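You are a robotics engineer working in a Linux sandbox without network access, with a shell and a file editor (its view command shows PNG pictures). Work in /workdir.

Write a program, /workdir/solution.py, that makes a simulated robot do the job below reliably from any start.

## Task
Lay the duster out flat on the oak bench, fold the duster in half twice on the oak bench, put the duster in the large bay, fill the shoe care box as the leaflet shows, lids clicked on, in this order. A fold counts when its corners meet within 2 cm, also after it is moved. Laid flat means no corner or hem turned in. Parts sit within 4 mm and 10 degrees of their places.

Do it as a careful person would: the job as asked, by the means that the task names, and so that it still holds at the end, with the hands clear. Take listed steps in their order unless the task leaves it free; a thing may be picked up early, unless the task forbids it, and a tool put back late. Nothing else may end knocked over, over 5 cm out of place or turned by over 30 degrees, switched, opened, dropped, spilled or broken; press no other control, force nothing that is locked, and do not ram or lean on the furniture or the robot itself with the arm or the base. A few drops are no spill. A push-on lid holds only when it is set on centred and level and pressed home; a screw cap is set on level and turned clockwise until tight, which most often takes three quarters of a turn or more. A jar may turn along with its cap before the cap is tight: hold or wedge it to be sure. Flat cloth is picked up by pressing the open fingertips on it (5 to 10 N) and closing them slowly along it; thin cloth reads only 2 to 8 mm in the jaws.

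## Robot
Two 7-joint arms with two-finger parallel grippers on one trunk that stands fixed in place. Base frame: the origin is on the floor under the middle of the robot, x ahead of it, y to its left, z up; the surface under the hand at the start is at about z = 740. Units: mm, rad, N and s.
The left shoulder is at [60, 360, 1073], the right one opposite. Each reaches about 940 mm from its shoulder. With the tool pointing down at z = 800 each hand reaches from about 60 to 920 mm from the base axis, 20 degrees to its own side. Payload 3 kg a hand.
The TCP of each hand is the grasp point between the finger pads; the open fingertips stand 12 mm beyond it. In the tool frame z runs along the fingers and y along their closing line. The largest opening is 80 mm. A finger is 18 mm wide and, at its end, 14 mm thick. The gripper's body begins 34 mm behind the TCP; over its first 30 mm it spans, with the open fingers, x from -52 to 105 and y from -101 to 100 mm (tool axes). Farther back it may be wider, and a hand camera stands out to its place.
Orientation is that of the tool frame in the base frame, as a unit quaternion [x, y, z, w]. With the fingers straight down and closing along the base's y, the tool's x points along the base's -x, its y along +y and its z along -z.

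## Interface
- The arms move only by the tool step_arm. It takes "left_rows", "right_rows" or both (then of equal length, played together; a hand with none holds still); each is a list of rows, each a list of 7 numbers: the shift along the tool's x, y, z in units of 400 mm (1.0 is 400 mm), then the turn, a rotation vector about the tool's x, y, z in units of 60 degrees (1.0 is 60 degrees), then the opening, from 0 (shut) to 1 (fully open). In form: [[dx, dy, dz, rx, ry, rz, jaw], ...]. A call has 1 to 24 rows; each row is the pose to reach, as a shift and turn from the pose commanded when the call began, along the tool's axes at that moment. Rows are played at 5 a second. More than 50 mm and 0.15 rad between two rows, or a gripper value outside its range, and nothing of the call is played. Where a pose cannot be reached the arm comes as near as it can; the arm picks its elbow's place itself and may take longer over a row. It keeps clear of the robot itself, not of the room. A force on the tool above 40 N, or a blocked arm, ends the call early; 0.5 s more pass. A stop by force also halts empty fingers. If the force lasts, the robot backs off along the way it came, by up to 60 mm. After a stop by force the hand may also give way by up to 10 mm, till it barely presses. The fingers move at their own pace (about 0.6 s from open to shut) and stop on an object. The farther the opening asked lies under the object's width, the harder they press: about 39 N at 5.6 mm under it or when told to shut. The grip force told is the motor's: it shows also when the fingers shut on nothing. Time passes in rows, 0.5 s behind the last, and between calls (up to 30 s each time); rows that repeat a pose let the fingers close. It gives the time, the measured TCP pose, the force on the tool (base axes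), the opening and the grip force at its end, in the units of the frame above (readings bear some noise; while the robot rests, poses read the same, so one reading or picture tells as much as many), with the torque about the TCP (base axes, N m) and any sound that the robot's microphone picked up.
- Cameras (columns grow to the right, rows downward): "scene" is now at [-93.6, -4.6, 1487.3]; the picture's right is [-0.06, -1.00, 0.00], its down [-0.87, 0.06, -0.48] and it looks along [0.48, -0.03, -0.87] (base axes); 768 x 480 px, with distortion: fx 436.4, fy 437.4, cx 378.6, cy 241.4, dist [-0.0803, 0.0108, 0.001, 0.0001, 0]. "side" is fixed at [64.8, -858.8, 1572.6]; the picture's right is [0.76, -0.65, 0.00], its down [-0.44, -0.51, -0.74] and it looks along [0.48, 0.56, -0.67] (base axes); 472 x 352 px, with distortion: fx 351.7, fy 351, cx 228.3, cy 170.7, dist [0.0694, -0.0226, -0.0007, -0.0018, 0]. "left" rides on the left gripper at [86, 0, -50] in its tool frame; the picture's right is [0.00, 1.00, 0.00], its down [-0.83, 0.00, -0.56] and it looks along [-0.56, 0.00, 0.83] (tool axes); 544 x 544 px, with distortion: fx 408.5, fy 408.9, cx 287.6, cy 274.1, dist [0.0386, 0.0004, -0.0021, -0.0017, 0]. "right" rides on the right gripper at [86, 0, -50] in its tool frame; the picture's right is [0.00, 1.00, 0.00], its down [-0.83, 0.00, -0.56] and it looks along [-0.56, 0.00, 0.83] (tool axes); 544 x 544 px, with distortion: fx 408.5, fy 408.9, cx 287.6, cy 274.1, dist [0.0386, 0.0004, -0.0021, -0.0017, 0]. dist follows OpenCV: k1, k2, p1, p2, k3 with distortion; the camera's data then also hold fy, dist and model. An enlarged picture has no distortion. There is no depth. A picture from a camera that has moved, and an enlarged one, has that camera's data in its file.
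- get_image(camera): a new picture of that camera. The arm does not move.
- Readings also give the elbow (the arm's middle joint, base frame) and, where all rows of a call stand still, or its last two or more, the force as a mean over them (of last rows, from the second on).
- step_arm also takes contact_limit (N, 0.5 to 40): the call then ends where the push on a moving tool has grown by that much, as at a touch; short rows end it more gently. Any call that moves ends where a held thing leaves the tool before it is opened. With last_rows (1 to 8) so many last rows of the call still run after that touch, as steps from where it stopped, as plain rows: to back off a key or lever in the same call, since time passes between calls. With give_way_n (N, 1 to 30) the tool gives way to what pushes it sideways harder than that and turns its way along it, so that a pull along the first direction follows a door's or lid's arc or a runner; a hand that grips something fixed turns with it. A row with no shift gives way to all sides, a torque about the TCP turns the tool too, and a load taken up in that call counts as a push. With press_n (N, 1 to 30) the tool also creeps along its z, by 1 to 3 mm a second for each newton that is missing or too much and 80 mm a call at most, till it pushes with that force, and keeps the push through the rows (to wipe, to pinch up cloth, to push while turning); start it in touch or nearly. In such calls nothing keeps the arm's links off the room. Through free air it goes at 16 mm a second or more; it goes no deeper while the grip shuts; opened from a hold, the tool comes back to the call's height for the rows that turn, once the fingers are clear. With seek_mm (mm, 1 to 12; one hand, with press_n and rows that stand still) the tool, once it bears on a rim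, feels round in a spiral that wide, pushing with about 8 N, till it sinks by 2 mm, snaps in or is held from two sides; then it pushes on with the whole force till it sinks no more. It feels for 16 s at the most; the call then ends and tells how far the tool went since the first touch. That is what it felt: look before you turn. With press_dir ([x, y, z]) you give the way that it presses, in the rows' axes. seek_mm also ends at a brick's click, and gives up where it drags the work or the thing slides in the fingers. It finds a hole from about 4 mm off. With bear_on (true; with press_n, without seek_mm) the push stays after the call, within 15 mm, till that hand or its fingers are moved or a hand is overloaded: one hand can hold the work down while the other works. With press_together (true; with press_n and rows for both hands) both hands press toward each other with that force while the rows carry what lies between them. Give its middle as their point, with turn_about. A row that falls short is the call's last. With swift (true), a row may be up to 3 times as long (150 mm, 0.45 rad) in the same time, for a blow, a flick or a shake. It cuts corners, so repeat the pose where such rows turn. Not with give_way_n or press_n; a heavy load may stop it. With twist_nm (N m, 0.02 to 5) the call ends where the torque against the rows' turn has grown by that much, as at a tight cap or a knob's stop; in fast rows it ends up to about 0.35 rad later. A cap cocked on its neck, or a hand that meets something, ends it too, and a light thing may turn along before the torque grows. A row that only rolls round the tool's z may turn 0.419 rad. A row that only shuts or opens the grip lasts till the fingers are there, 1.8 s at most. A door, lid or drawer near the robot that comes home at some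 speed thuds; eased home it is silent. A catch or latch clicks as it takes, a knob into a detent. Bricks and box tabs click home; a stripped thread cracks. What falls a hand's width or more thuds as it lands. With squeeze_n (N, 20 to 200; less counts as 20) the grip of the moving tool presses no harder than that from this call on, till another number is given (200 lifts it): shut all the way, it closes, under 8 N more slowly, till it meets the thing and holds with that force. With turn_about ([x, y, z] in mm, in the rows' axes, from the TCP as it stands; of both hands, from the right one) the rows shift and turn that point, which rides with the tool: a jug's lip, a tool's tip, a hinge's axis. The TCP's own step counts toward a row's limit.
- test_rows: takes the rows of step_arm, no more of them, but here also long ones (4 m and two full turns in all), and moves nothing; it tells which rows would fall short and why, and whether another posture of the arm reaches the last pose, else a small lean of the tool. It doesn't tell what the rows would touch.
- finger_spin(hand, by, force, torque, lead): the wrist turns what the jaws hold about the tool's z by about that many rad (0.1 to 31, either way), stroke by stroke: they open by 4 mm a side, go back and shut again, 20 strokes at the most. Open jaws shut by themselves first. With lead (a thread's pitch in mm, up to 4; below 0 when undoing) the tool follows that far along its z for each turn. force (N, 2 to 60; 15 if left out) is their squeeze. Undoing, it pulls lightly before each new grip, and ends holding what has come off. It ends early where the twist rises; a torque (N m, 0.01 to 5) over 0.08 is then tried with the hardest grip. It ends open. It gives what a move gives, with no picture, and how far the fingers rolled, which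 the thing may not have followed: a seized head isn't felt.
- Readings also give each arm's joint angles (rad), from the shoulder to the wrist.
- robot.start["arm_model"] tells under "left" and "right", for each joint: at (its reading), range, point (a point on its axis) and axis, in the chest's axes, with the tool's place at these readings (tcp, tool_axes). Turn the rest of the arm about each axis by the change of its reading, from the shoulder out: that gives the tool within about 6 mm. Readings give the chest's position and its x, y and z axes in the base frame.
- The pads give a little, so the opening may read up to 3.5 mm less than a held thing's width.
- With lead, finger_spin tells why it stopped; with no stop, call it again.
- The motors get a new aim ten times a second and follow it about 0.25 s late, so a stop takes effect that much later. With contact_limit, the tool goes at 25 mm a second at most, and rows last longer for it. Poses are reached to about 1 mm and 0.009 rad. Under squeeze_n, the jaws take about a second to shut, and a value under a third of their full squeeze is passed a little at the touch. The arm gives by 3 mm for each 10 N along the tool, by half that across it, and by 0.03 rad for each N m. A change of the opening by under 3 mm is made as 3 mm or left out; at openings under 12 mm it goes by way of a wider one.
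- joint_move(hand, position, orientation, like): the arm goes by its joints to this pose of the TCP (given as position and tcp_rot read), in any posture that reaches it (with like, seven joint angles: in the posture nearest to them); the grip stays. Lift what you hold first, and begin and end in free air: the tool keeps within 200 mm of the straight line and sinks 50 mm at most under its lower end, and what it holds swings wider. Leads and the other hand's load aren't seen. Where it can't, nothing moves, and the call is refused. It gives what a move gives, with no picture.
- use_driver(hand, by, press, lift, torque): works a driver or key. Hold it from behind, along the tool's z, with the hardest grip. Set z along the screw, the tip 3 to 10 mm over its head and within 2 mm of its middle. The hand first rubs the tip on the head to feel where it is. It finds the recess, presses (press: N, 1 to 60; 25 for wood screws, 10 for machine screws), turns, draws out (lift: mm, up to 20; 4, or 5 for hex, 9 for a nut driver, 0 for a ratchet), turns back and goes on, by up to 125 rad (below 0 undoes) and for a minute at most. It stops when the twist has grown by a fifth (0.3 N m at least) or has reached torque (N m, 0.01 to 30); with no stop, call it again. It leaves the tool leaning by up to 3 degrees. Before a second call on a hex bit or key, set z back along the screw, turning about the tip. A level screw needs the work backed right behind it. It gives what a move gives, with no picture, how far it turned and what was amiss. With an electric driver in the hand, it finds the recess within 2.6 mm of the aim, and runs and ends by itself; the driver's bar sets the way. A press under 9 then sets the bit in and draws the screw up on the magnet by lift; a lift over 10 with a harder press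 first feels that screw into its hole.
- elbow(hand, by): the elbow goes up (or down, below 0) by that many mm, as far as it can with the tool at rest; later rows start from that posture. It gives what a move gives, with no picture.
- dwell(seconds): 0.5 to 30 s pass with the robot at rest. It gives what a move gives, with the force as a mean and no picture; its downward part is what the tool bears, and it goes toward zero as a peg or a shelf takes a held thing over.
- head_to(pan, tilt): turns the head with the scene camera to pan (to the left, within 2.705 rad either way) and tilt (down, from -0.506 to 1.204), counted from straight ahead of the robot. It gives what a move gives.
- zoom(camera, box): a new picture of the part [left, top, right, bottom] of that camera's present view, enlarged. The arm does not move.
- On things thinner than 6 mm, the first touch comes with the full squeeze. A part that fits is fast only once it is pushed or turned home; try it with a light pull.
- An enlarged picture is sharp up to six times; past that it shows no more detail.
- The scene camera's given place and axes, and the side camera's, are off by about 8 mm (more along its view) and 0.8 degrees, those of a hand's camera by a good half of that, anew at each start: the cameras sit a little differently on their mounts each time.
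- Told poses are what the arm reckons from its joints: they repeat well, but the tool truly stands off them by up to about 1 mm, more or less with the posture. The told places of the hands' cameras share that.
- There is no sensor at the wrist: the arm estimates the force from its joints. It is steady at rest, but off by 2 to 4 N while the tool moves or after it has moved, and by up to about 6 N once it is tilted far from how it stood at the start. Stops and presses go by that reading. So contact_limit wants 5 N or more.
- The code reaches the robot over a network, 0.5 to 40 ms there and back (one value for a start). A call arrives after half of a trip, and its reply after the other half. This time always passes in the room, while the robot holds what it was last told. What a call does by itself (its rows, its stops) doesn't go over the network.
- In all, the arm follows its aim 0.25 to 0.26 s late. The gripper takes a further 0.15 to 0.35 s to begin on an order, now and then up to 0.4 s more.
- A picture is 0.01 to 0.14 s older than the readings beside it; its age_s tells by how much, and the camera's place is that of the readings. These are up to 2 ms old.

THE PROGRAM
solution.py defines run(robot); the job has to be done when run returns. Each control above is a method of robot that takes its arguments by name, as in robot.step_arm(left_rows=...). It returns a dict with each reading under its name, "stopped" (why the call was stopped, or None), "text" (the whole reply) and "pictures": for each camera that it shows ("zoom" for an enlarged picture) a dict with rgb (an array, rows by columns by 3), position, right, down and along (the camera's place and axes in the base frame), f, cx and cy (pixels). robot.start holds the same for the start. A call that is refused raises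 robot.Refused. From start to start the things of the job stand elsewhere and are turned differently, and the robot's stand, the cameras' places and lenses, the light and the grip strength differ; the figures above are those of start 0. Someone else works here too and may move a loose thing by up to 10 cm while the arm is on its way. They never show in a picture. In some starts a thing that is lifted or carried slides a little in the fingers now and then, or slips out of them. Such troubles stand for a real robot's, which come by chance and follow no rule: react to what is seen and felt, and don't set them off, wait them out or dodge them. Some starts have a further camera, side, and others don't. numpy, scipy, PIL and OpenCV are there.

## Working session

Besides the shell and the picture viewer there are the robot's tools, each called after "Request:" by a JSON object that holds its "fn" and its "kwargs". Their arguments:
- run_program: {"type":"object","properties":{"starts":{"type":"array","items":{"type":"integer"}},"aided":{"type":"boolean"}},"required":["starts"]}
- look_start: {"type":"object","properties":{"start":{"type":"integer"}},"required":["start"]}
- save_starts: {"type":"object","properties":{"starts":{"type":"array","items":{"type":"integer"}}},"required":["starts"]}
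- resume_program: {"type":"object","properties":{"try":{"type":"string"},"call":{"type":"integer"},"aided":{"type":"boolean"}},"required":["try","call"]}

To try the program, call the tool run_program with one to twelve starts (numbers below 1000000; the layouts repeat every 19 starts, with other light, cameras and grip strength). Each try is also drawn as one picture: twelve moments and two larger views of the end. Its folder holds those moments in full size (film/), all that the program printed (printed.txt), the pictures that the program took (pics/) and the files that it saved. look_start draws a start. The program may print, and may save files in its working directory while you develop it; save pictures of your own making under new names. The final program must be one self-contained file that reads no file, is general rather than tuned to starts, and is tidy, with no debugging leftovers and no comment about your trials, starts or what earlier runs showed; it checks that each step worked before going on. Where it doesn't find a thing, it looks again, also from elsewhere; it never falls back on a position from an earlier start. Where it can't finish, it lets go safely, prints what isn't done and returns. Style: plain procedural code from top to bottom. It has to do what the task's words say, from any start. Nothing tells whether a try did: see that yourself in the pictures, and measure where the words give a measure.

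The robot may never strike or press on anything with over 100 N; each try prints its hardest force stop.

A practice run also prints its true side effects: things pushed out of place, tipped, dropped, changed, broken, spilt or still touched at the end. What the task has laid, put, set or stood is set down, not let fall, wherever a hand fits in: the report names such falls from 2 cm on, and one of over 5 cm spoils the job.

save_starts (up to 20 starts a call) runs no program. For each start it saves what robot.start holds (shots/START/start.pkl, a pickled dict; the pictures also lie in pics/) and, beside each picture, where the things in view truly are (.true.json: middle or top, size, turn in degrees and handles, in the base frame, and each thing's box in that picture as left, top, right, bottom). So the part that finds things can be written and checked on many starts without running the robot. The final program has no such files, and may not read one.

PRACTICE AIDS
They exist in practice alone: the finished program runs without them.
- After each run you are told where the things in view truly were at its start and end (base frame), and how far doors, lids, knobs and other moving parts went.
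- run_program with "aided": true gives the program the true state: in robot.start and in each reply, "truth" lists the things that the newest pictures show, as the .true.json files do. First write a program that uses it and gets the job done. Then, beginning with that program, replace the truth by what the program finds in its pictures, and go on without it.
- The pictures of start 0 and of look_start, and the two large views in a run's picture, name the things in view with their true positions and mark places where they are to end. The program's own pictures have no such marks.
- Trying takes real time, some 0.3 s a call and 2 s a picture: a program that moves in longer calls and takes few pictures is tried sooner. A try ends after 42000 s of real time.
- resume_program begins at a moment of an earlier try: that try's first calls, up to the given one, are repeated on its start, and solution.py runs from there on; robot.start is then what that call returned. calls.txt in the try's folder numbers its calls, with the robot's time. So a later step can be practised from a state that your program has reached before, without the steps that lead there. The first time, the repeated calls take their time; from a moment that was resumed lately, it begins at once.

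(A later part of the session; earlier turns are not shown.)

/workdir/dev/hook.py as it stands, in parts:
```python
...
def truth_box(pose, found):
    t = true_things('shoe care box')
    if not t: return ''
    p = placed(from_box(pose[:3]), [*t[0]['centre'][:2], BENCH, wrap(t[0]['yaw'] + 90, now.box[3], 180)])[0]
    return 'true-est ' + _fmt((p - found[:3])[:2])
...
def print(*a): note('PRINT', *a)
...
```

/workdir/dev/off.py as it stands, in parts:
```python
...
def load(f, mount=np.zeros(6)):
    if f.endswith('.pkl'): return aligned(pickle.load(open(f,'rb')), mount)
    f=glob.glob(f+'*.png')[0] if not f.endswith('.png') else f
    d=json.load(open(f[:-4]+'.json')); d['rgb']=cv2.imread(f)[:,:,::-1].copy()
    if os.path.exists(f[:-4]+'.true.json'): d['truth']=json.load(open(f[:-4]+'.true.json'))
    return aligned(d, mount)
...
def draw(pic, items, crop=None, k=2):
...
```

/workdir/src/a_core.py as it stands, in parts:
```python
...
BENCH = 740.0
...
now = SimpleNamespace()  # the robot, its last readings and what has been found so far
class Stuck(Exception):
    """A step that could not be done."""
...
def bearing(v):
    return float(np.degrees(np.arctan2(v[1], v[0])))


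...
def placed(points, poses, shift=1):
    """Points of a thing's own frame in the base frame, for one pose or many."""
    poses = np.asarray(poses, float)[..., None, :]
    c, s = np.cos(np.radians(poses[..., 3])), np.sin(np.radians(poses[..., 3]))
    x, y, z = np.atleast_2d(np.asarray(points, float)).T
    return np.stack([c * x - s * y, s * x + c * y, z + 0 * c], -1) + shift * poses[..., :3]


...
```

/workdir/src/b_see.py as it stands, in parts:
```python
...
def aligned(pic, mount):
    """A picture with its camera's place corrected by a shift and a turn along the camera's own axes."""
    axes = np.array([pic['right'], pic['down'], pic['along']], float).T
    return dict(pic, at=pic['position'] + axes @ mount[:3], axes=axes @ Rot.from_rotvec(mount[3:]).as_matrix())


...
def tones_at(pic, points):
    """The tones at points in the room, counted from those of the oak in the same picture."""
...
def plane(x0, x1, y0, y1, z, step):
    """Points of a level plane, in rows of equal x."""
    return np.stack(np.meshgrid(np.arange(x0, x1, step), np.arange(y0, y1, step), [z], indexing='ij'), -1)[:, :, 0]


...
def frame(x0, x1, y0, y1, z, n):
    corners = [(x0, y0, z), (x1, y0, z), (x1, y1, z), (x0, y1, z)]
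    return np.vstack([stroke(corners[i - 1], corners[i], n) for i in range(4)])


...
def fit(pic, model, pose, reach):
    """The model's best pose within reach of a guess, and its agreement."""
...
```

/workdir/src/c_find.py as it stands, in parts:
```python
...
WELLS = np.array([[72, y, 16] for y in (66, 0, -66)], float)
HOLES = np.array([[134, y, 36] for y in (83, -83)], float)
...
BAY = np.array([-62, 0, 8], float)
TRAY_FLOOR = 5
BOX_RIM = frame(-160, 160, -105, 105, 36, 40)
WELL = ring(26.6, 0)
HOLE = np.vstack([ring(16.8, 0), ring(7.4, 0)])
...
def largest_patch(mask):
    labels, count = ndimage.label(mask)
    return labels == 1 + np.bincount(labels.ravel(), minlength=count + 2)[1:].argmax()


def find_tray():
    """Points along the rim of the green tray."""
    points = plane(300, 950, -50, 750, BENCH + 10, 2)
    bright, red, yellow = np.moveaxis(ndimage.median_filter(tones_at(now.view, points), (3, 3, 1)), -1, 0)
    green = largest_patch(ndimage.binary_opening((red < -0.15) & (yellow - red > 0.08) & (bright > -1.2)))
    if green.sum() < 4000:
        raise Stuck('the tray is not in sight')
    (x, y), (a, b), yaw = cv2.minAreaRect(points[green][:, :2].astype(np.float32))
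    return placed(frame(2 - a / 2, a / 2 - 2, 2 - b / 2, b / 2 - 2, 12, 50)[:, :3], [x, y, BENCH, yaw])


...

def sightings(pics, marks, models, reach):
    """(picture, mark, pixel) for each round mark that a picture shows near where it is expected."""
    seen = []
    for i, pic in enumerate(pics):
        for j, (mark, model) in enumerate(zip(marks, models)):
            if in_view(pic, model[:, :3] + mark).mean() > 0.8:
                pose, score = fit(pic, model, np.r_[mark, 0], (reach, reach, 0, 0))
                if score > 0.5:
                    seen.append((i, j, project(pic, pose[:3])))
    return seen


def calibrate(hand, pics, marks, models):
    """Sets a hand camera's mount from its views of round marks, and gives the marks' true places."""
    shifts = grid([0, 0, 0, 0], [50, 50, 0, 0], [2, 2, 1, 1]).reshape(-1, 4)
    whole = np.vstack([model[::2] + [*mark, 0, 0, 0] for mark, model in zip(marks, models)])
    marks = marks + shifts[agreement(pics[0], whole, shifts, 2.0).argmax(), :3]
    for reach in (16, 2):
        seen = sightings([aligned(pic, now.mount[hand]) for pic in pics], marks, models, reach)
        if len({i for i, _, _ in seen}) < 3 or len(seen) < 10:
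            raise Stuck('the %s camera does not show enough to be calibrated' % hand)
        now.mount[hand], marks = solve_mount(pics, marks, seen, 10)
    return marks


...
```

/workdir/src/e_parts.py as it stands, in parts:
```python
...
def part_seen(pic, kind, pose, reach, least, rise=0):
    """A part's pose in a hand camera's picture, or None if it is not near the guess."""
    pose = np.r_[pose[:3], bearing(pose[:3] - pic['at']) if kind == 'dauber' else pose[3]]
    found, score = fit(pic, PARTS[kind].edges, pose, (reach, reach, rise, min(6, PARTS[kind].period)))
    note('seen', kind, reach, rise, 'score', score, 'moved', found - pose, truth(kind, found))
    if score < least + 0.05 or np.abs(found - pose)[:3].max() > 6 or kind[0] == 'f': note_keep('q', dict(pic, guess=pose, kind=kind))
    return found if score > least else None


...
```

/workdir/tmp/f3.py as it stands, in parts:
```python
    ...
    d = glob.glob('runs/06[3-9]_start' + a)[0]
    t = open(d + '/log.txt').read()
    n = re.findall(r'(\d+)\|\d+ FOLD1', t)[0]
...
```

View /workdir/tmp/m.png

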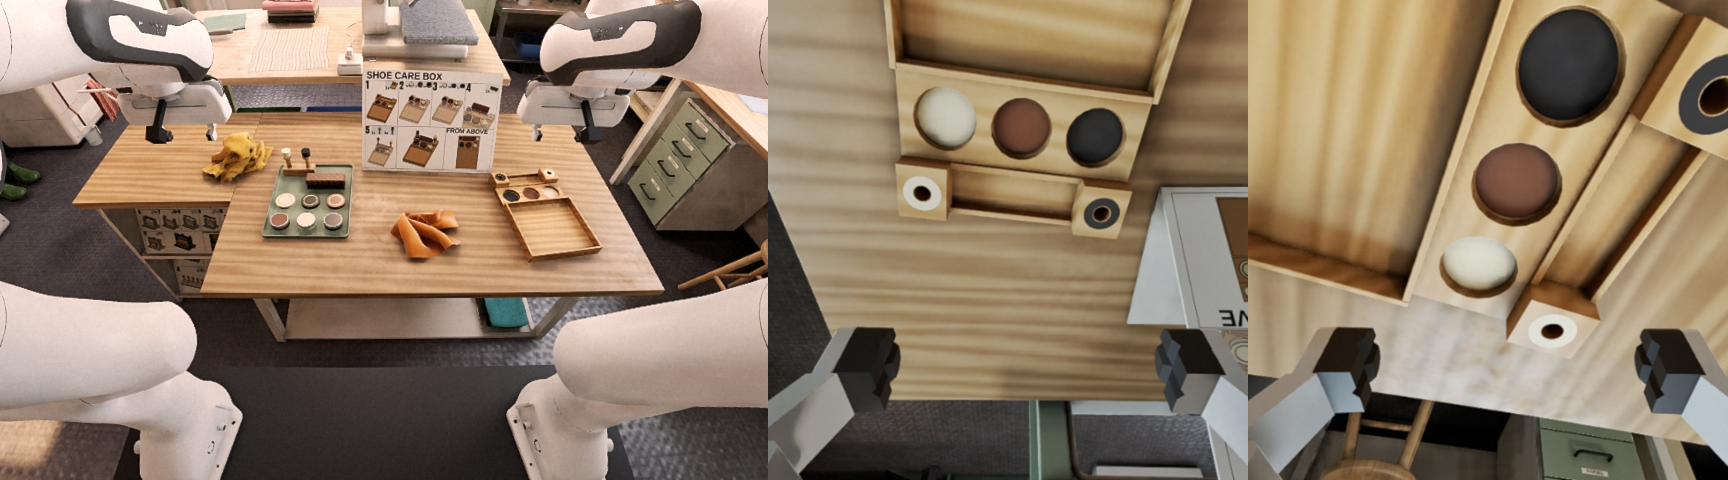

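```bash
cd /workdir; cat dev/replay.py | head -50; nproc; ls -d runs/0[4-6]*_start* | wc -l; ls runs/064_start399/pics | head -50 | tr '\n' ' '; python3 -c "
import json; d=json.load(open('runs/064_start399/pics/003_scene.json')); print(d.keys())"; du -sh runs; df -h /workdir | tail -1
```

```text
"""kinematic mock that hands out the pictures of an earlier try: catches python errors and row-limit violations"""
import sys, os, pickle, json, runpy, glob, copy, numpy as np, cv2
from scipy.spatial.transform import Rotation as Rot
src = open('/workdir/dev/mock.py').read(); exec(src[:src.index("os.makedirs")])
class Replay(Mock):
    def __init__(s, d):
        Mock.__init__(s, int(d.split('start')[1]) % 19); s.i = 0
        s.files = [f for f in sorted(glob.glob(f'/workdir/runs/{d}/pics/*.png')) if not os.path.basename(f).startswith('000')]
        s.meta = [json.load(open(f[:-4] + '.json')) for f in s.files]
    def give(s, kind):
        ks = [k for k, f in enumerate(s.files) if f.endswith('_' + kind + '.png')]; later = [k for k in ks if k >= s.i]
        if kind in ('left', 'right'):
            p = np.array(s.st[kind + '_position']) + Rot.from_quat(s.st[kind + '_tcp_rot']).apply([86, 0, -50])
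            dist = lambda k: np.linalg.norm(np.array(s.meta[k]['position']) - p)
            near = [k for k in later[:3] if dist(k) < 50]
            k = near[0] if near else min(ks, key=dist)
            if near: s.i = k
        else: k = later[0] if later else ks[-1]; s.i = k + 1
        return {'stopped': None, 'text': '', 'truth': s.truth, 'pictures': {kind: dict(s.meta[k], rgb=cv2.imread(s.files[k])[:, :, ::-1].copy())}}
    def get_image(s, camera): return s.give(camera)
    def zoom(s, camera, box): json.dumps(box); return s.give('zoom')
os.makedirs('/tmp/mockrun', exist_ok=True); os.chdir('/tmp/mockrun')
for d in sys.argv[1:]:
    os.environ['MOCK'] = os.environ.get('AS', d.split('start')[1]); m = Replay(d); runpy.run_path('/workdir/solution.py')['run'](m); print(d, 'ok', round(m.st['time'], 1))
    print(''.join(l[:200].rstrip('\n') + '\n' for l in open('log.txt').readlines()[-int(os.environ.get('N', 12)):]))
2
207
000_left.json 000_left.png 000_right.json 000_right.png 000_scene.json 000_scene.png 000_side.json 000_side.png 003_scene.json 003_scene.png 004_zoom.json 004_zoom.png 005_zoom.json 005_zoom.png 008_left.json 008_left.png 009_right.json 009_right.png 011_left.json 011_left.png 012_right.json 012_right.png 014_left.json 014_left.png 015_right.json 015_right.png 018_left.json 018_left.png 019_right.json 019_right.png 021_left.json 021_left.png 022_right.json 022_right.png 024_left.json 024_left.png 025_right.json 025_right.png 030_scene.json 030_scene.png 031_zoom.json 031_zoom.png 032_zoom.json 032_zoom.png 037_left.json 037_left.png 044_zoom.json 044_zoom.png 047_right.json 047_right.png dict_keys(['position', 'right', 'down', 'along', 'f', 'cx', 'cy', 'fy', 'dist', 'model', 'age_s'])
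13G	runs
/dev/vda        252G   15G   67G  18% /
```

```bash
cd /workdir; cat > tmp/tt.py <<'EOF'
import sys; sys.path.insert(0, '/workdir/dev')
from off import *
files = sorted(glob.glob('runs/0[4-6]*_start*/pics/003_scene.png'))
points = plane(300, 950, -50, 750, BENCH + 10, 2)
rows = []
for f in files:
    v = load(f)
    bright, red, yellow = np.moveaxis(ndimage.median_filter(tones_at(v, points), (3, 3, 1)), -1, 0)
    r = []
    for lim in (0.2, 0.15, 0.11, 0.08, 0.05):
        green = largest_patch(ndimage.binary_opening((red < -lim) & (yellow - red > 0.53 * lim) & (bright > -1.2)))
        if green.sum() < 500: r.append((0, 0, 0)); continue
        (x, y), (a, b), yaw = cv2.minAreaRect(points[green][:, :2].astype(np.float32))
        r.append((max(a, b), min(a, b), green.sum() * 4 / (a * b)))
    rows.append(r)
rows = np.array(rows)
print(len(files), np.median(rows, 0))
med = np.median(rows[:, 1], 0)
for k in range(5):
    bad = np.flatnonzero((np.abs(rows[:, k, :2] - med[:2]) > 14).any(1))
    print(k, len(bad), [(files[i][5:17], rows[i, k].round(1).tolist()) for i in bad[:6]])
EOF
python3 tmp/tt.py
```

```text
198 [[296.   237.28   0.46]
 [300.   240.1    0.52]
 [302.   242.37   0.54]
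 [304.13 244.13   0.56]
 [307.15 246.     0.58]]
0 39 [('046_start106', [261.5, 230.6, 0.3]), ('046_start96/', [260.0, 230.0, 0.4]), ('046_start99/', [0.0, 0.0, 0.0]), ('047_start115', [268.0, 234.0, 0.4]), ('047_start116', [264.0, 234.0, 0.4]), ('047_start117', [251.4, 232.1, 0.4])]
1 7 [('049_start135', [319.1, 251.2, 0.5]), ('050_start153', [318.3, 248.2, 0.5]), ('050_start167', [285.1, 233.6, 0.5]), ('059_start310', [314.8, 252.4, 0.5]), ('061_start343', [266.4, 240.3, 0.4]), ('062_start370', [316.4, 253.2, 0.5])]
2 7 [('049_start135', [320.0, 254.0, 0.5]), ('050_start153', [318.9, 249.9, 0.5]), ('059_start309', [312.4, 255.7, 0.5]), ('059_start310', [320.3, 254.9, 0.5]), ('062_start361', [315.4, 255.1, 0.6]), ('062_start370', [318.9, 254.7, 0.5])]
3 11 [('049_start135', [322.6, 255.2, 0.6]), ('050_start153', [322.6, 251.2, 0.6]), ('055_start254', [314.0, 246.0, 0.6]), ('056_start277', [314.1, 248.9, 0.6]), ('058_start300', [314.3, 250.8, 0.5]), ('059_start309', [316.2, 256.3, 0.6])]
4 27 [('047_start115', [314.0, 242.0, 0.6]), ('049_start135', [324.0, 258.0, 0.6]), ('049_start148', [307.0, 254.2, 0.6]), ('050_start153', [324.4, 253.5, 0.6]), ('050_start159', [314.0, 254.0, 0.6]), ('052_start192', [315.8, 251.0, 0.6])]
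```

```bash
cd /workdir; python3 - <<'EOF'
s = open('src/c_find.py').read()
a = s.index("    green = largest_patch(ndimage.binary_opening((red < -0.15)")
b = s.index("    return placed(frame(2 - a / 2")
s = s[:a] + """    greens = [largest_patch(ndimage.binary_opening((red < -least) & (yellow - red > least / 2) & (bright > -1.2)))
              for least in (0.15, 0.11, 0.08, 0.05)]
    shapes = [cv2.minAreaRect(points[green][:, :2].astype(np.float32)) for green in greens if green.sum() > 3500]
    if not shapes:
        raise Stuck('the tray is not in sight')
    (x, y), (a, b), yaw = min(shapes, key=lambda shape: np.abs(np.sort(shape[1]) - TRAY).sum())
""" + s[b:]
s = s.replace("TRAY_FLOOR = 5\n", "TRAY, TRAY_FLOOR = (240, 300), 5\n")
s = s.replace("def sightings(pics, marks, models, reach):", "LEAST = 0.5\ndef sightings(pics, marks, models, reach):").replace("if score > 0.5:\n                    seen", "if score > LEAST:\n                    seen")
open('src/c_find.py', 'w').write(s)
EOF
cat > tmp/tc.py <<'EOF'
import sys; sys.path.insert(0, '/workdir/dev')
import off
from off import *
now.view = load('runs/063_start381/pics/003_scene.png'); t = find_tray(); print(t.mean(0), np.ptp(t, axis=0))
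errs = {0.5: [], 0.3: [], 0.2: []}
for d in ['runs/064_start403'] + sorted(glob.glob('runs/06[0-4]_start*'))[int(sys.argv[1])::2]:
    t = open(d + '/log.txt').read()
    m = re.search(r' box (\[[^]]*\])', t)
    if not m: continue
    box = np.array(json.loads(m.group(1)))
    pics = [load(f) for f in sorted(glob.glob(d + '/pics/*_right.png'))[1:7]]
    ks = sorted(glob.glob(d + '/my_*s.pkl'))
    true = [x for x in pickle.load(open(ks[0], 'rb'))['truth'] if x['name'] == 'shoe care box'] if ks else [dict(centre=[599, -350], yaw=-97)]
    out = []
    for L in errs:
        off.LEAST = L; now.mount = {'right': np.zeros(6)}
        log = []; off.note = lambda *a: log.append(a)
        try: marks = calibrate('right', pics, placed(np.vstack([WELLS, HOLES]), box), [WELL] * 3 + [HOLE] * 2)
        except Stuck: out.append('stuck'); continue
        yaw = bearing(marks[3] - marks[4]) - 90
        c = marks.mean(0) - placed(np.vstack([WELLS, HOLES]), [0, 0, 0, yaw]).mean(0)
        shape = np.abs(placed(marks - c, [0, 0, 0, -yaw]) - np.vstack([WELLS, HOLES]))[:, :2].max()
        out.append((log[-1][3], round(log[-1][5]), round(shape, 1), c[:2].round(1).tolist(), now.mount['right'][:3].round(1).tolist()))
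    if out[0] == 'stuck' or out[0][0] != out[1][0] and np.abs(np.subtract(out[0][3], out[1][3])).max() > 0.3: print(d[-3:], true and true[0]['centre'][:2], *out, sep='\n   ')
EOF
(timeout 550 python3 tmp/tc.py 0 > tmp/tc0.txt 2>&1 &) ; timeout 550 python3 tmp/tc.py 1 > tmp/tc1.txt 2>&1; sleep 20; cat tmp/tc0.txt; tail -n +6 tmp/tc1.txt
```

```text
[679. 205. 752.] [298. 238.   0.]
403
   [599, -350]
   stuck
   (25, 50, np.float64(0.5), [597.9, -347.5], [-0.0, 7.1, -19.3])
   (25, 59, np.float64(0.9), [597.7, -347.3], [-0.0, 7.5, -18.3])
403
   [599, -350]
   stuck
   (25, 50, np.float64(0.5), [597.9, -347.5], [-0.0, 7.1, -19.3])
   (25, 59, np.float64(0.9), [597.7, -347.3], [-0.0, 7.5, -18.3])
   (25, 59, np.float64(0.9), [597.7, -347.3], [-0.0, 7.5, -18.3])
```

```bash
cd /workdir; cat > tmp/tc2.py <<'EOF'
import sys; sys.path.insert(0, '/workdir/dev')
from off import *
ims = []
for d in ['runs/064_start403', 'runs/063_start384']:
    box = np.array(json.loads(re.search(r' box (\[[^]]*\])', open(d + '/log.txt').read()).group(1)))
    pics = [load(f) for f in sorted(glob.glob(d + '/pics/*_right.png'))[1:7]]
    marks = placed(np.vstack([WELLS, HOLES]), box) + ([4, -2, 0] if '403' in d else 0)
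    for pic in (pics[0], pics[2], pics[3]):
        items = [(m, fit(pic, m, np.r_[k, 0], (16, 16, 0, 0))[0]) for k, m in zip(marks[:3], [WELL] * 3)]
        ims.append(cv2.resize(draw(pic, items, 40, 3), (520, 520)))
cv2.imwrite('tmp/m.png', np.vstack([np.hstack(ims[:3]), np.hstack(ims[3:])]))
EOF
python3 tmp/tc2.py; grep -h " mount " runs/06[0-4]_start*/log.txt | awk 'NR%5==4' | sed -E 's/.*mount \[([^]]*)\].* ([0-9]+) err (.*)/\1 \2 \3/' | awk -F'[, ]' '{printf "%s/%s/%d ", $3, $4, $5}'
```

```text
-12.9/29/10 5.4/24/9 3.0/26/12 -1.8/25/15 -5.1/24/15 12.1/24/10 4.7/24/6 -1.5/27/11 7.2/26/9 -3.8/25/6 -1.9/25/13 -13.1/27/16 3.0/25/18 -1.1/28/12 -1.1/26/13 3.5/25/15 1.2/29/11 3.2/27/7 -10.2/28/33 3.7/26/12 -6.2/27/10 -0.57/27/43 1.0/27/14 6.0/25/10 0.39/26/8 11.5/27/8 -2.6/26/10 6.1/25/19 2.3/29/11 -2.1/25/13 -8.3/26/12 3.8/25/9 0.88/24/11 0.55/26/7 6.3/25/9 1.0/27/15 2.7/25/8 2.0/25/46 6.1/25/20 -0.47/26/10 4.3/27/14 2.8/26/35 3.5/25/9 -0.83/26/12 11.9/21/7 1.4/25/21 5.8/27/9 1.7/26/11 5.3/27/13 7.7/26/15 3.6/25/17 -7.6/32/13 -3.7/27/12 1.0/26/12 2.4/26/12 1.1/25/11 9.9/24/33 0.67/25/24 5.5/26/18 
```

View /workdir/tmp/m.png

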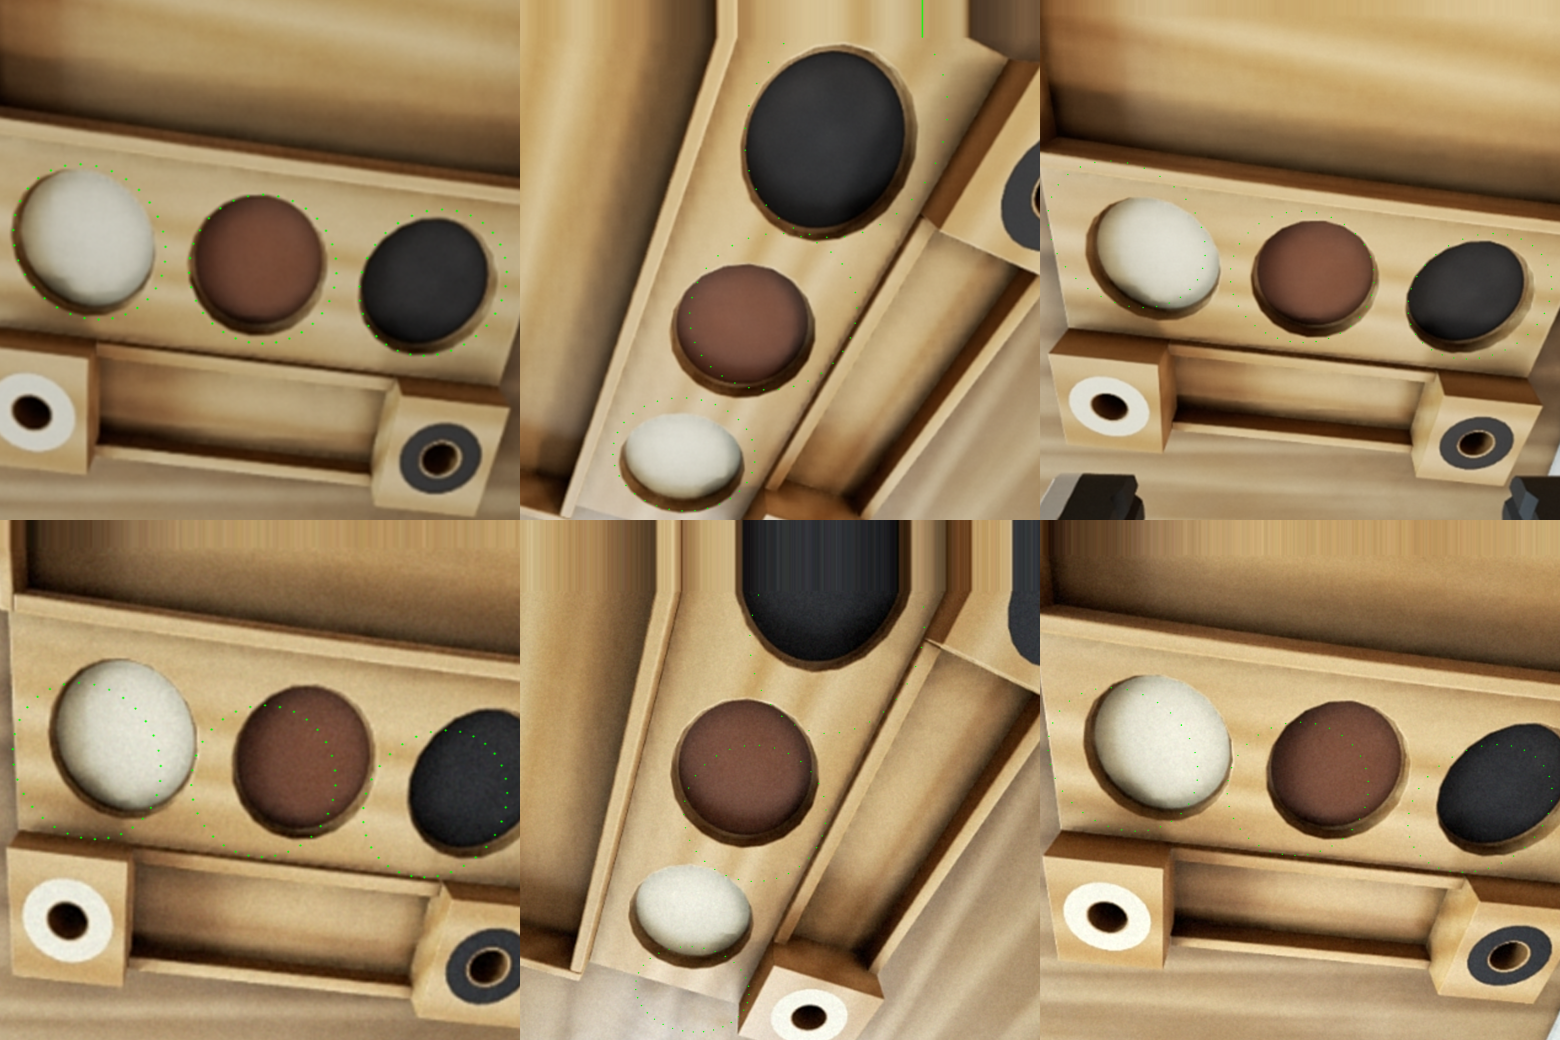

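```bash
cd /workdir; python3 - <<'EOF'
s = open('src/c_find.py').read()
s = s.replace("LEAST = 0.5\ndef sightings(pics, marks, models, reach):", "def sightings(pics, marks, models, reach, least=0.5):").replace("score > LEAST", "score > least")
s = s.replace("""    for reach in (16, 2):
        seen = sightings([aligned(pic, now.mount[hand]) for pic in pics], marks, models, reach)""", """    for reach, least in ((16, 0.27), (5, 0.4), (2, 0.5)):
        seen = sightings([aligned(pic, now.mount[hand]) for pic in pics], marks, models, reach, least)""")
open('src/c_find.py', 'w').write(s)
EOF
cat > tmp/tc.py <<'EOF'
import sys; sys.path.insert(0, '/workdir/dev')
import off
from off import *
for d in (['runs/064_start403'] + sorted(glob.glob('runs/06[0-4]_start*')))[int(sys.argv[1])::2]:
    t = open(d + '/log.txt').read()
    m = re.search(r' box (\[[^]]*\])', t)
    if not m: continue
    box = np.array(json.loads(m.group(1)))
    old = re.findall(r'mount (\S+) \S+ (\d+) err (\S+)', t)
    pics = [load(f) for f in sorted(glob.glob(d + '/pics/*_right.png'))[1:7]]
    ks = sorted(glob.glob(d + '/my_*s.pkl'))
    true = [x for x in pickle.load(open(ks[0], 'rb'))['truth'] if x['name'] == 'shoe care box'] if ks else [dict(centre=[599, -350], yaw=-97)]
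    now.mount = {'right': np.zeros(6)}
    log = []; off.note = lambda *a: log.append(a)
    try: marks = calibrate('right', pics, placed(np.vstack([WELLS, HOLES]), box), [WELL] * 3 + [HOLE] * 2)
    except Stuck: print(d, 'stuck'); continue
    yaw = bearing(marks[3] - marks[4]) - 90
    c = marks.mean(0) - placed(np.vstack([WELLS, HOLES]), [0, 0, 0, yaw]).mean(0)
    if float(old[3][2]) > 20 or log[-1][5] > 20 or '403' in d: print(d[-3:], 'old', old[3], 'new', now.mount['right'][:3].round(1), [(l[3], round(l[5])) for l in log], (c[:2] - true[0]['centre'][:2]).round(1) if true else '')
EOF
(timeout 550 python3 tmp/tc.py 0 > tmp/tc0.txt 2>&1 &) ; timeout 550 python3 tmp/tc.py 1 > tmp/tc1.txt 2>&1; sleep 10; cat tmp/tc0.txt tmp/tc1.txt
```

```text
403 old ('[-1.8,1.7,-7.6]', '32', '13.6') new [  0.1   6.9 -21.1] [(25, 196), (25, 53), (26, 44)] [-0.9  1.9]
353 old ('[6.0,-3.1,-0.57]', '27', '43.0') new [ 5.9 -3.  -0.5] [(25, 40), (27, 44), (27, 44)] [ 1.  -1.8]
364 old ('[1.2,-7.6,6.1]', '25', '19.8') new [ 1.  -7.5  6.2] [(24, 23), (25, 20), (26, 21)] [ 0.8 -2.5]
383 old ('[-0.12,-0.91,6.1]', '25', '20.3') new [-0.1 -1.   6. ] [(25, 24), (25, 20), (25, 20)] [ 1.  -0.3]
410 old ('[-4.3,-3.1,10.6]', '25', '21.7') new [-4.4 -3.2 10.6] [(25, 33), (25, 22), (25, 21)] [-1.5  1.2]
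348 old ('[2.1,2.3,-10.2]', '28', '33.8') new [  2.1   2.  -10.3] [(25, 82), (28, 35), (28, 33)] [-0.9 -1.4]
382 old ('[0.84,-4.6,2.0]', '25', '46.5') new [ 0.7 -4.6  2.3] [(25, 45), (25, 46), (26, 46)] [-1.9  0.1]
386 old ('[2.6,-1.2,2.8]', '26', '35.7') new [ 2.6 -1.1  2.9] [(26, 38), (26, 36), (26, 35)] [-2.  -0.8]
392 old ('[-0.01,-3.5,1.4]', '25', '21.9') new [ 0.  -3.5  1.5] [(25, 20), (25, 21), (25, 21)] [-0.7  0. ]
403 old ('[-1.8,1.7,-7.6]', '32', '13.6') new [  0.1   6.9 -21.1] [(25, 196), (25, 53), (26, 44)] [-0.9  1.9]
411 old ('[3.8,0.83,0.56]', '25', '23.4') new [3.9 0.8 0.6] [(25, 23), (25, 23), (25, 23)] [ 0.3 -0.2]
```

```bash
cd /workdir; wc -l src/*.py dev/*.py | tail -40; cat src/a_core.py
```

```text
    44 dev/mock.py
    15 dev/mont.py
    28 dev/off.py
    22 dev/perr.py
    20 dev/pics.py
    20 dev/plat.py
    19 dev/pslid.py
    18 dev/q.py
    25 dev/replay.py
    81 dev/see.py
    15 dev/stages.py
    27 dev/stub.py
    12 dev/sum.py
    10 dev/tb.py
    13 dev/tdaub.py
     7 dev/tf.py
     7 dev/x1.py
    10 dev/x10.py
     9 dev/x11.py
    11 dev/x12.py
    14 dev/x13.py
     6 dev/x14.py
    14 dev/x2.py
    41 dev/x3.py
    26 dev/x4.py
    32 dev/x5.py
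    28 dev/x6.py
    14 dev/x7.py
    34 dev/x8.py
    22 dev/x9.py
   133 dev/xc.py
   175 dev/xs.py
   102 dev/xt.py
    25 dev/xu.py
     7 dev/y1.py
    25 dev/y2.py
    29 dev/y3.py
     6 dev/y_cloth.py
    14 dev/y_dauber.py
  3517 total
"""Folds the duster, lays it in the shoe care box and fills the box as its leaflet shows.

Lengths are in mm in the robot's base frame, angles in degrees. A thing's pose is (x, y, z, yaw).
A hand's heading is the way it faces: its camera is behind, and its fingers close across that way.
"""
from types import SimpleNamespace

import cv2
import numpy as np
from scipy import ndimage
from scipy.optimize import least_squares
from scipy.spatial.transform import Rotation as Rot

BENCH = 740.0
HANDS = ('left', 'right')
SIDE = {'left': 1, 'right': -1}
SHOULDER = {'left': np.array([60.0, 360.0, 1073.0]), 'right': np.array([60.0, -360.0, 1073.0])}
DOWN = Rot.from_quat([0, 1, 0, 0])
UP = np.array([0.0, 0.0, 1.0])
COLOURS = ('black', 'brown', 'cream')

now = SimpleNamespace()  # the robot, its last readings and what has been found so far


class Stuck(Exception):
    """A step that could not be done."""


# ---------------------------------------------------------------- geometry

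def unit(degrees):
    return np.array([np.cos(np.radians(degrees)), np.sin(np.radians(degrees)), 0.0])


def bearing(v):
    return float(np.degrees(np.arctan2(v[1], v[0])))


def wrap(degrees, centre=0.0, span=360.0):
    return (degrees - centre + span / 2) % span - span / 2 + centre


def at(p, z):
    return np.array([p[0], p[1], z], float)


def apart(p, q):
    """Distance as seen from above."""
    return float(np.hypot(p[0] - q[0], p[1] - q[1]))


def facing(heading, pitch=0.0):
    """Tool pointing down; a positive pitch swings the fingers forward."""
    return Rot.from_euler('ZY', [heading, -pitch], degrees=True) * DOWN


def placed(points, poses, shift=1):
    """Points of a thing's own frame in the base frame, for one pose or many."""
    poses = np.asarray(poses, float)[..., None, :]
    c, s = np.cos(np.radians(poses[..., 3])), np.sin(np.radians(poses[..., 3]))
    x, y, z = np.atleast_2d(np.asarray(points, float)).T
    return np.stack([c * x - s * y, s * x + c * y, z + 0 * c], -1) + shift * poses[..., :3]


def grid(pose, reach, steps):
    axes = [c + np.arange(-round(r / s), round(r / s) + 1) * s for c, r, s in zip(pose, reach, steps)]
    return np.stack(np.meshgrid(*axes, indexing='ij'), -1)


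# ---------------------------------------------------------------- moving

def position(hand):
    return np.array(now.reading[hand + '_position'], float)


def rotation(hand):
    return Rot.from_quat(now.reading[hand + '_tcp_rot'])


def opening(hand):
    return now.reading[hand + '_opening']


def force(hand):
    return np.array(now.reading[hand + '_contact_force'], float)


def split(hand, turn):
    """A tool's rotation as its lean and its heading, the heading counted within the wrist's range."""
    turn = turn * DOWN.inv()
    x, y, z, w = turn.as_quat()
    heading = np.radians(wrap(np.degrees(2 * np.arctan2(z, w)), -50 * SIDE[hand]))
    return np.r_[(turn * Rot.from_rotvec(-heading * UP)).as_rotvec()[:2], heading]


def heading_of(hand):
    return float(np.degrees(split(hand, now.turn[hand])[2]))


def joined(v):
    return Rot.from_rotvec([v[0], v[1], 0]) * Rot.from_rotvec(v[2] * UP) * DOWN


def play(paths, **options):
    """Plays each hand's list of (position, rotation, opening); tells whether all of it was played."""
    for i in range(0, len(next(iter(paths.values()))), 24):
        rows = {}
        for hand, path in paths.items():
            back = now.turn[hand].inv()
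            rows[hand + '_rows'] = [
                [*(back.apply(p - position(hand)) / 400).tolist(),
                 *((back * turn).as_rotvec() / np.radians(60)).tolist(), float(np.clip(jaw / 80, 0, 1))]
                for p, turn, jaw in path[i:i + 24]]
        now.reading = now.robot.step_arm(**rows, **options)
        whole = not now.reading['stopped'] and 'out of reach' not in now.reading['text']
        for hand, path in paths.items():
            p, turn, now.jaw[hand] = path[i:i + 24][-1]
            astray = (rotation(hand).inv() * turn).magnitude() > (0.06 if 'press_n' in options else 0.02)
            now.turn[hand] = turn if whole and not astray else rotation(hand)
            if (astray or np.linalg.norm(position(hand) - p) > 6) and not options: note('  miss', hand, position(hand) - p, (rotation(hand).inv() * turn).magnitude())
        if not whole:
            return False
    return True


def go(ways, step=45.0, **options):
    """Takes hands together through waypoints (position, rotation, opening); None keeps what was before."""
    paths = {hand: [] for hand in ways}
    last = {hand: (position(hand), now.turn[hand], now.jaw[hand]) for hand in ways}
    for stage in zip(*ways.values()):
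        goal = {hand: tuple(old if new is None else new for old, new in zip(last[hand], point))
                for hand, point in zip(ways, stage)}
        begin, end = ({hand: np.r_[pose[hand][0], split(hand, pose[hand][1])] for hand in ways} for pose in (last, goal))
        rows = 1 + int(max(max(np.linalg.norm(d[:3]) / step, np.linalg.norm(d[3:]) / 0.14)
                           for d in (end[hand] - begin[hand] for hand in ways)))
        for hand in ways:
            paths[hand] += [(v[:3], joined(v[3:]), goal[hand][2]) for v in np.linspace(begin[hand], end[hand], rows + 1)[1:]]
        last = goal
    return play(paths, **options)


def together(*stages):
    """Stages, each with a waypoint for every hand, as the hands' ways."""
    return {hand: [stage[hand] for stage in stages] for hand in stages[0]}


def move(hand, p=None, turn=None, jaw=None, **options):
    return go({hand: [(p, turn, jaw)]}, **options)


def stay(hands, rows, jaw=None, **options):
    """Keeps hands where they are for some rows."""
    return play({hand: [(position(hand), now.turn[hand], now.jaw[hand] if jaw is None else jaw)] * rows
                 for hand in hands}, **options)


def rise(hands, by, jaw=None):
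    return go({hand: [(position(hand) + by * UP, None, jaw)] for hand in hands})


def untwist(hand, p=None, turn=None):
    """Takes an arm to a pose, or leaves its hand where it is, in the posture with the elbow on top."""
    p, turn = position(hand) if p is None else p, now.turn[hand] if turn is None else turn
    like = [0, 0, 0, 2.2, 0, 1, float(split(hand, turn)[2])]
    try:
        now.reading = now.robot.joint_move(hand=hand, position=np.asarray(p, float).tolist(),
                                           orientation=turn.as_quat().tolist(), like=like)
    except now.robot.Refused as refusal:
        note('refused', refusal)
        return False
    now.turn[hand] = turn if (rotation(hand).inv() * turn).magnitude() < 0.02 else rotation(hand)
    note('untwisted', hand, now.reading[hand + '_joint angles'])
    return True


def travel(ways, step=45.0):
    """A move through free air that has to arrive; an arm that falls short goes on alone."""
    if go(ways, step):
        return
    if now.reading['stopped'] and 'left the tool' not in now.reading['text']:
        raise Stuck('a hand ran into something')
    for hand, way in ways.items():
        p, turn, jaw = (next((point[i] for point in way[::-1] if point[i] is not None), None) for i in range(3))
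        if not move(hand, p, turn, jaw) and not (untwist(hand) and move(hand, p, turn, jaw)):
            raise Stuck('the %s hand does not get where it should' % hand)


def leaned(hand, p, turn):
    """The rotation, tipped as far as the arm needs it to reach a place far from its shoulder."""
    way = at(np.subtract(p, SHOULDER[hand]), 0)
    out = np.arcsin(np.clip((np.linalg.norm(way) - 784) / 200, 0, 0.5))
    return Rot.from_rotvec(np.cross(way, UP) / np.linalg.norm(way) * out) * turn


def park(*hands):
    """Lifts hands and draws them aside, out of the head camera's view of the bench."""
    travel({hand: [(at(position(hand), max(position(hand)[2], BENCH + 150)), None, None),
                   ([520, 380 * SIDE[hand], BENCH + 340], facing(0), None)] for hand in hands})
    for hand in hands:
        if abs(now.reading[hand + '_joint angles'][2]) > 0.3:
            untwist(hand)
```

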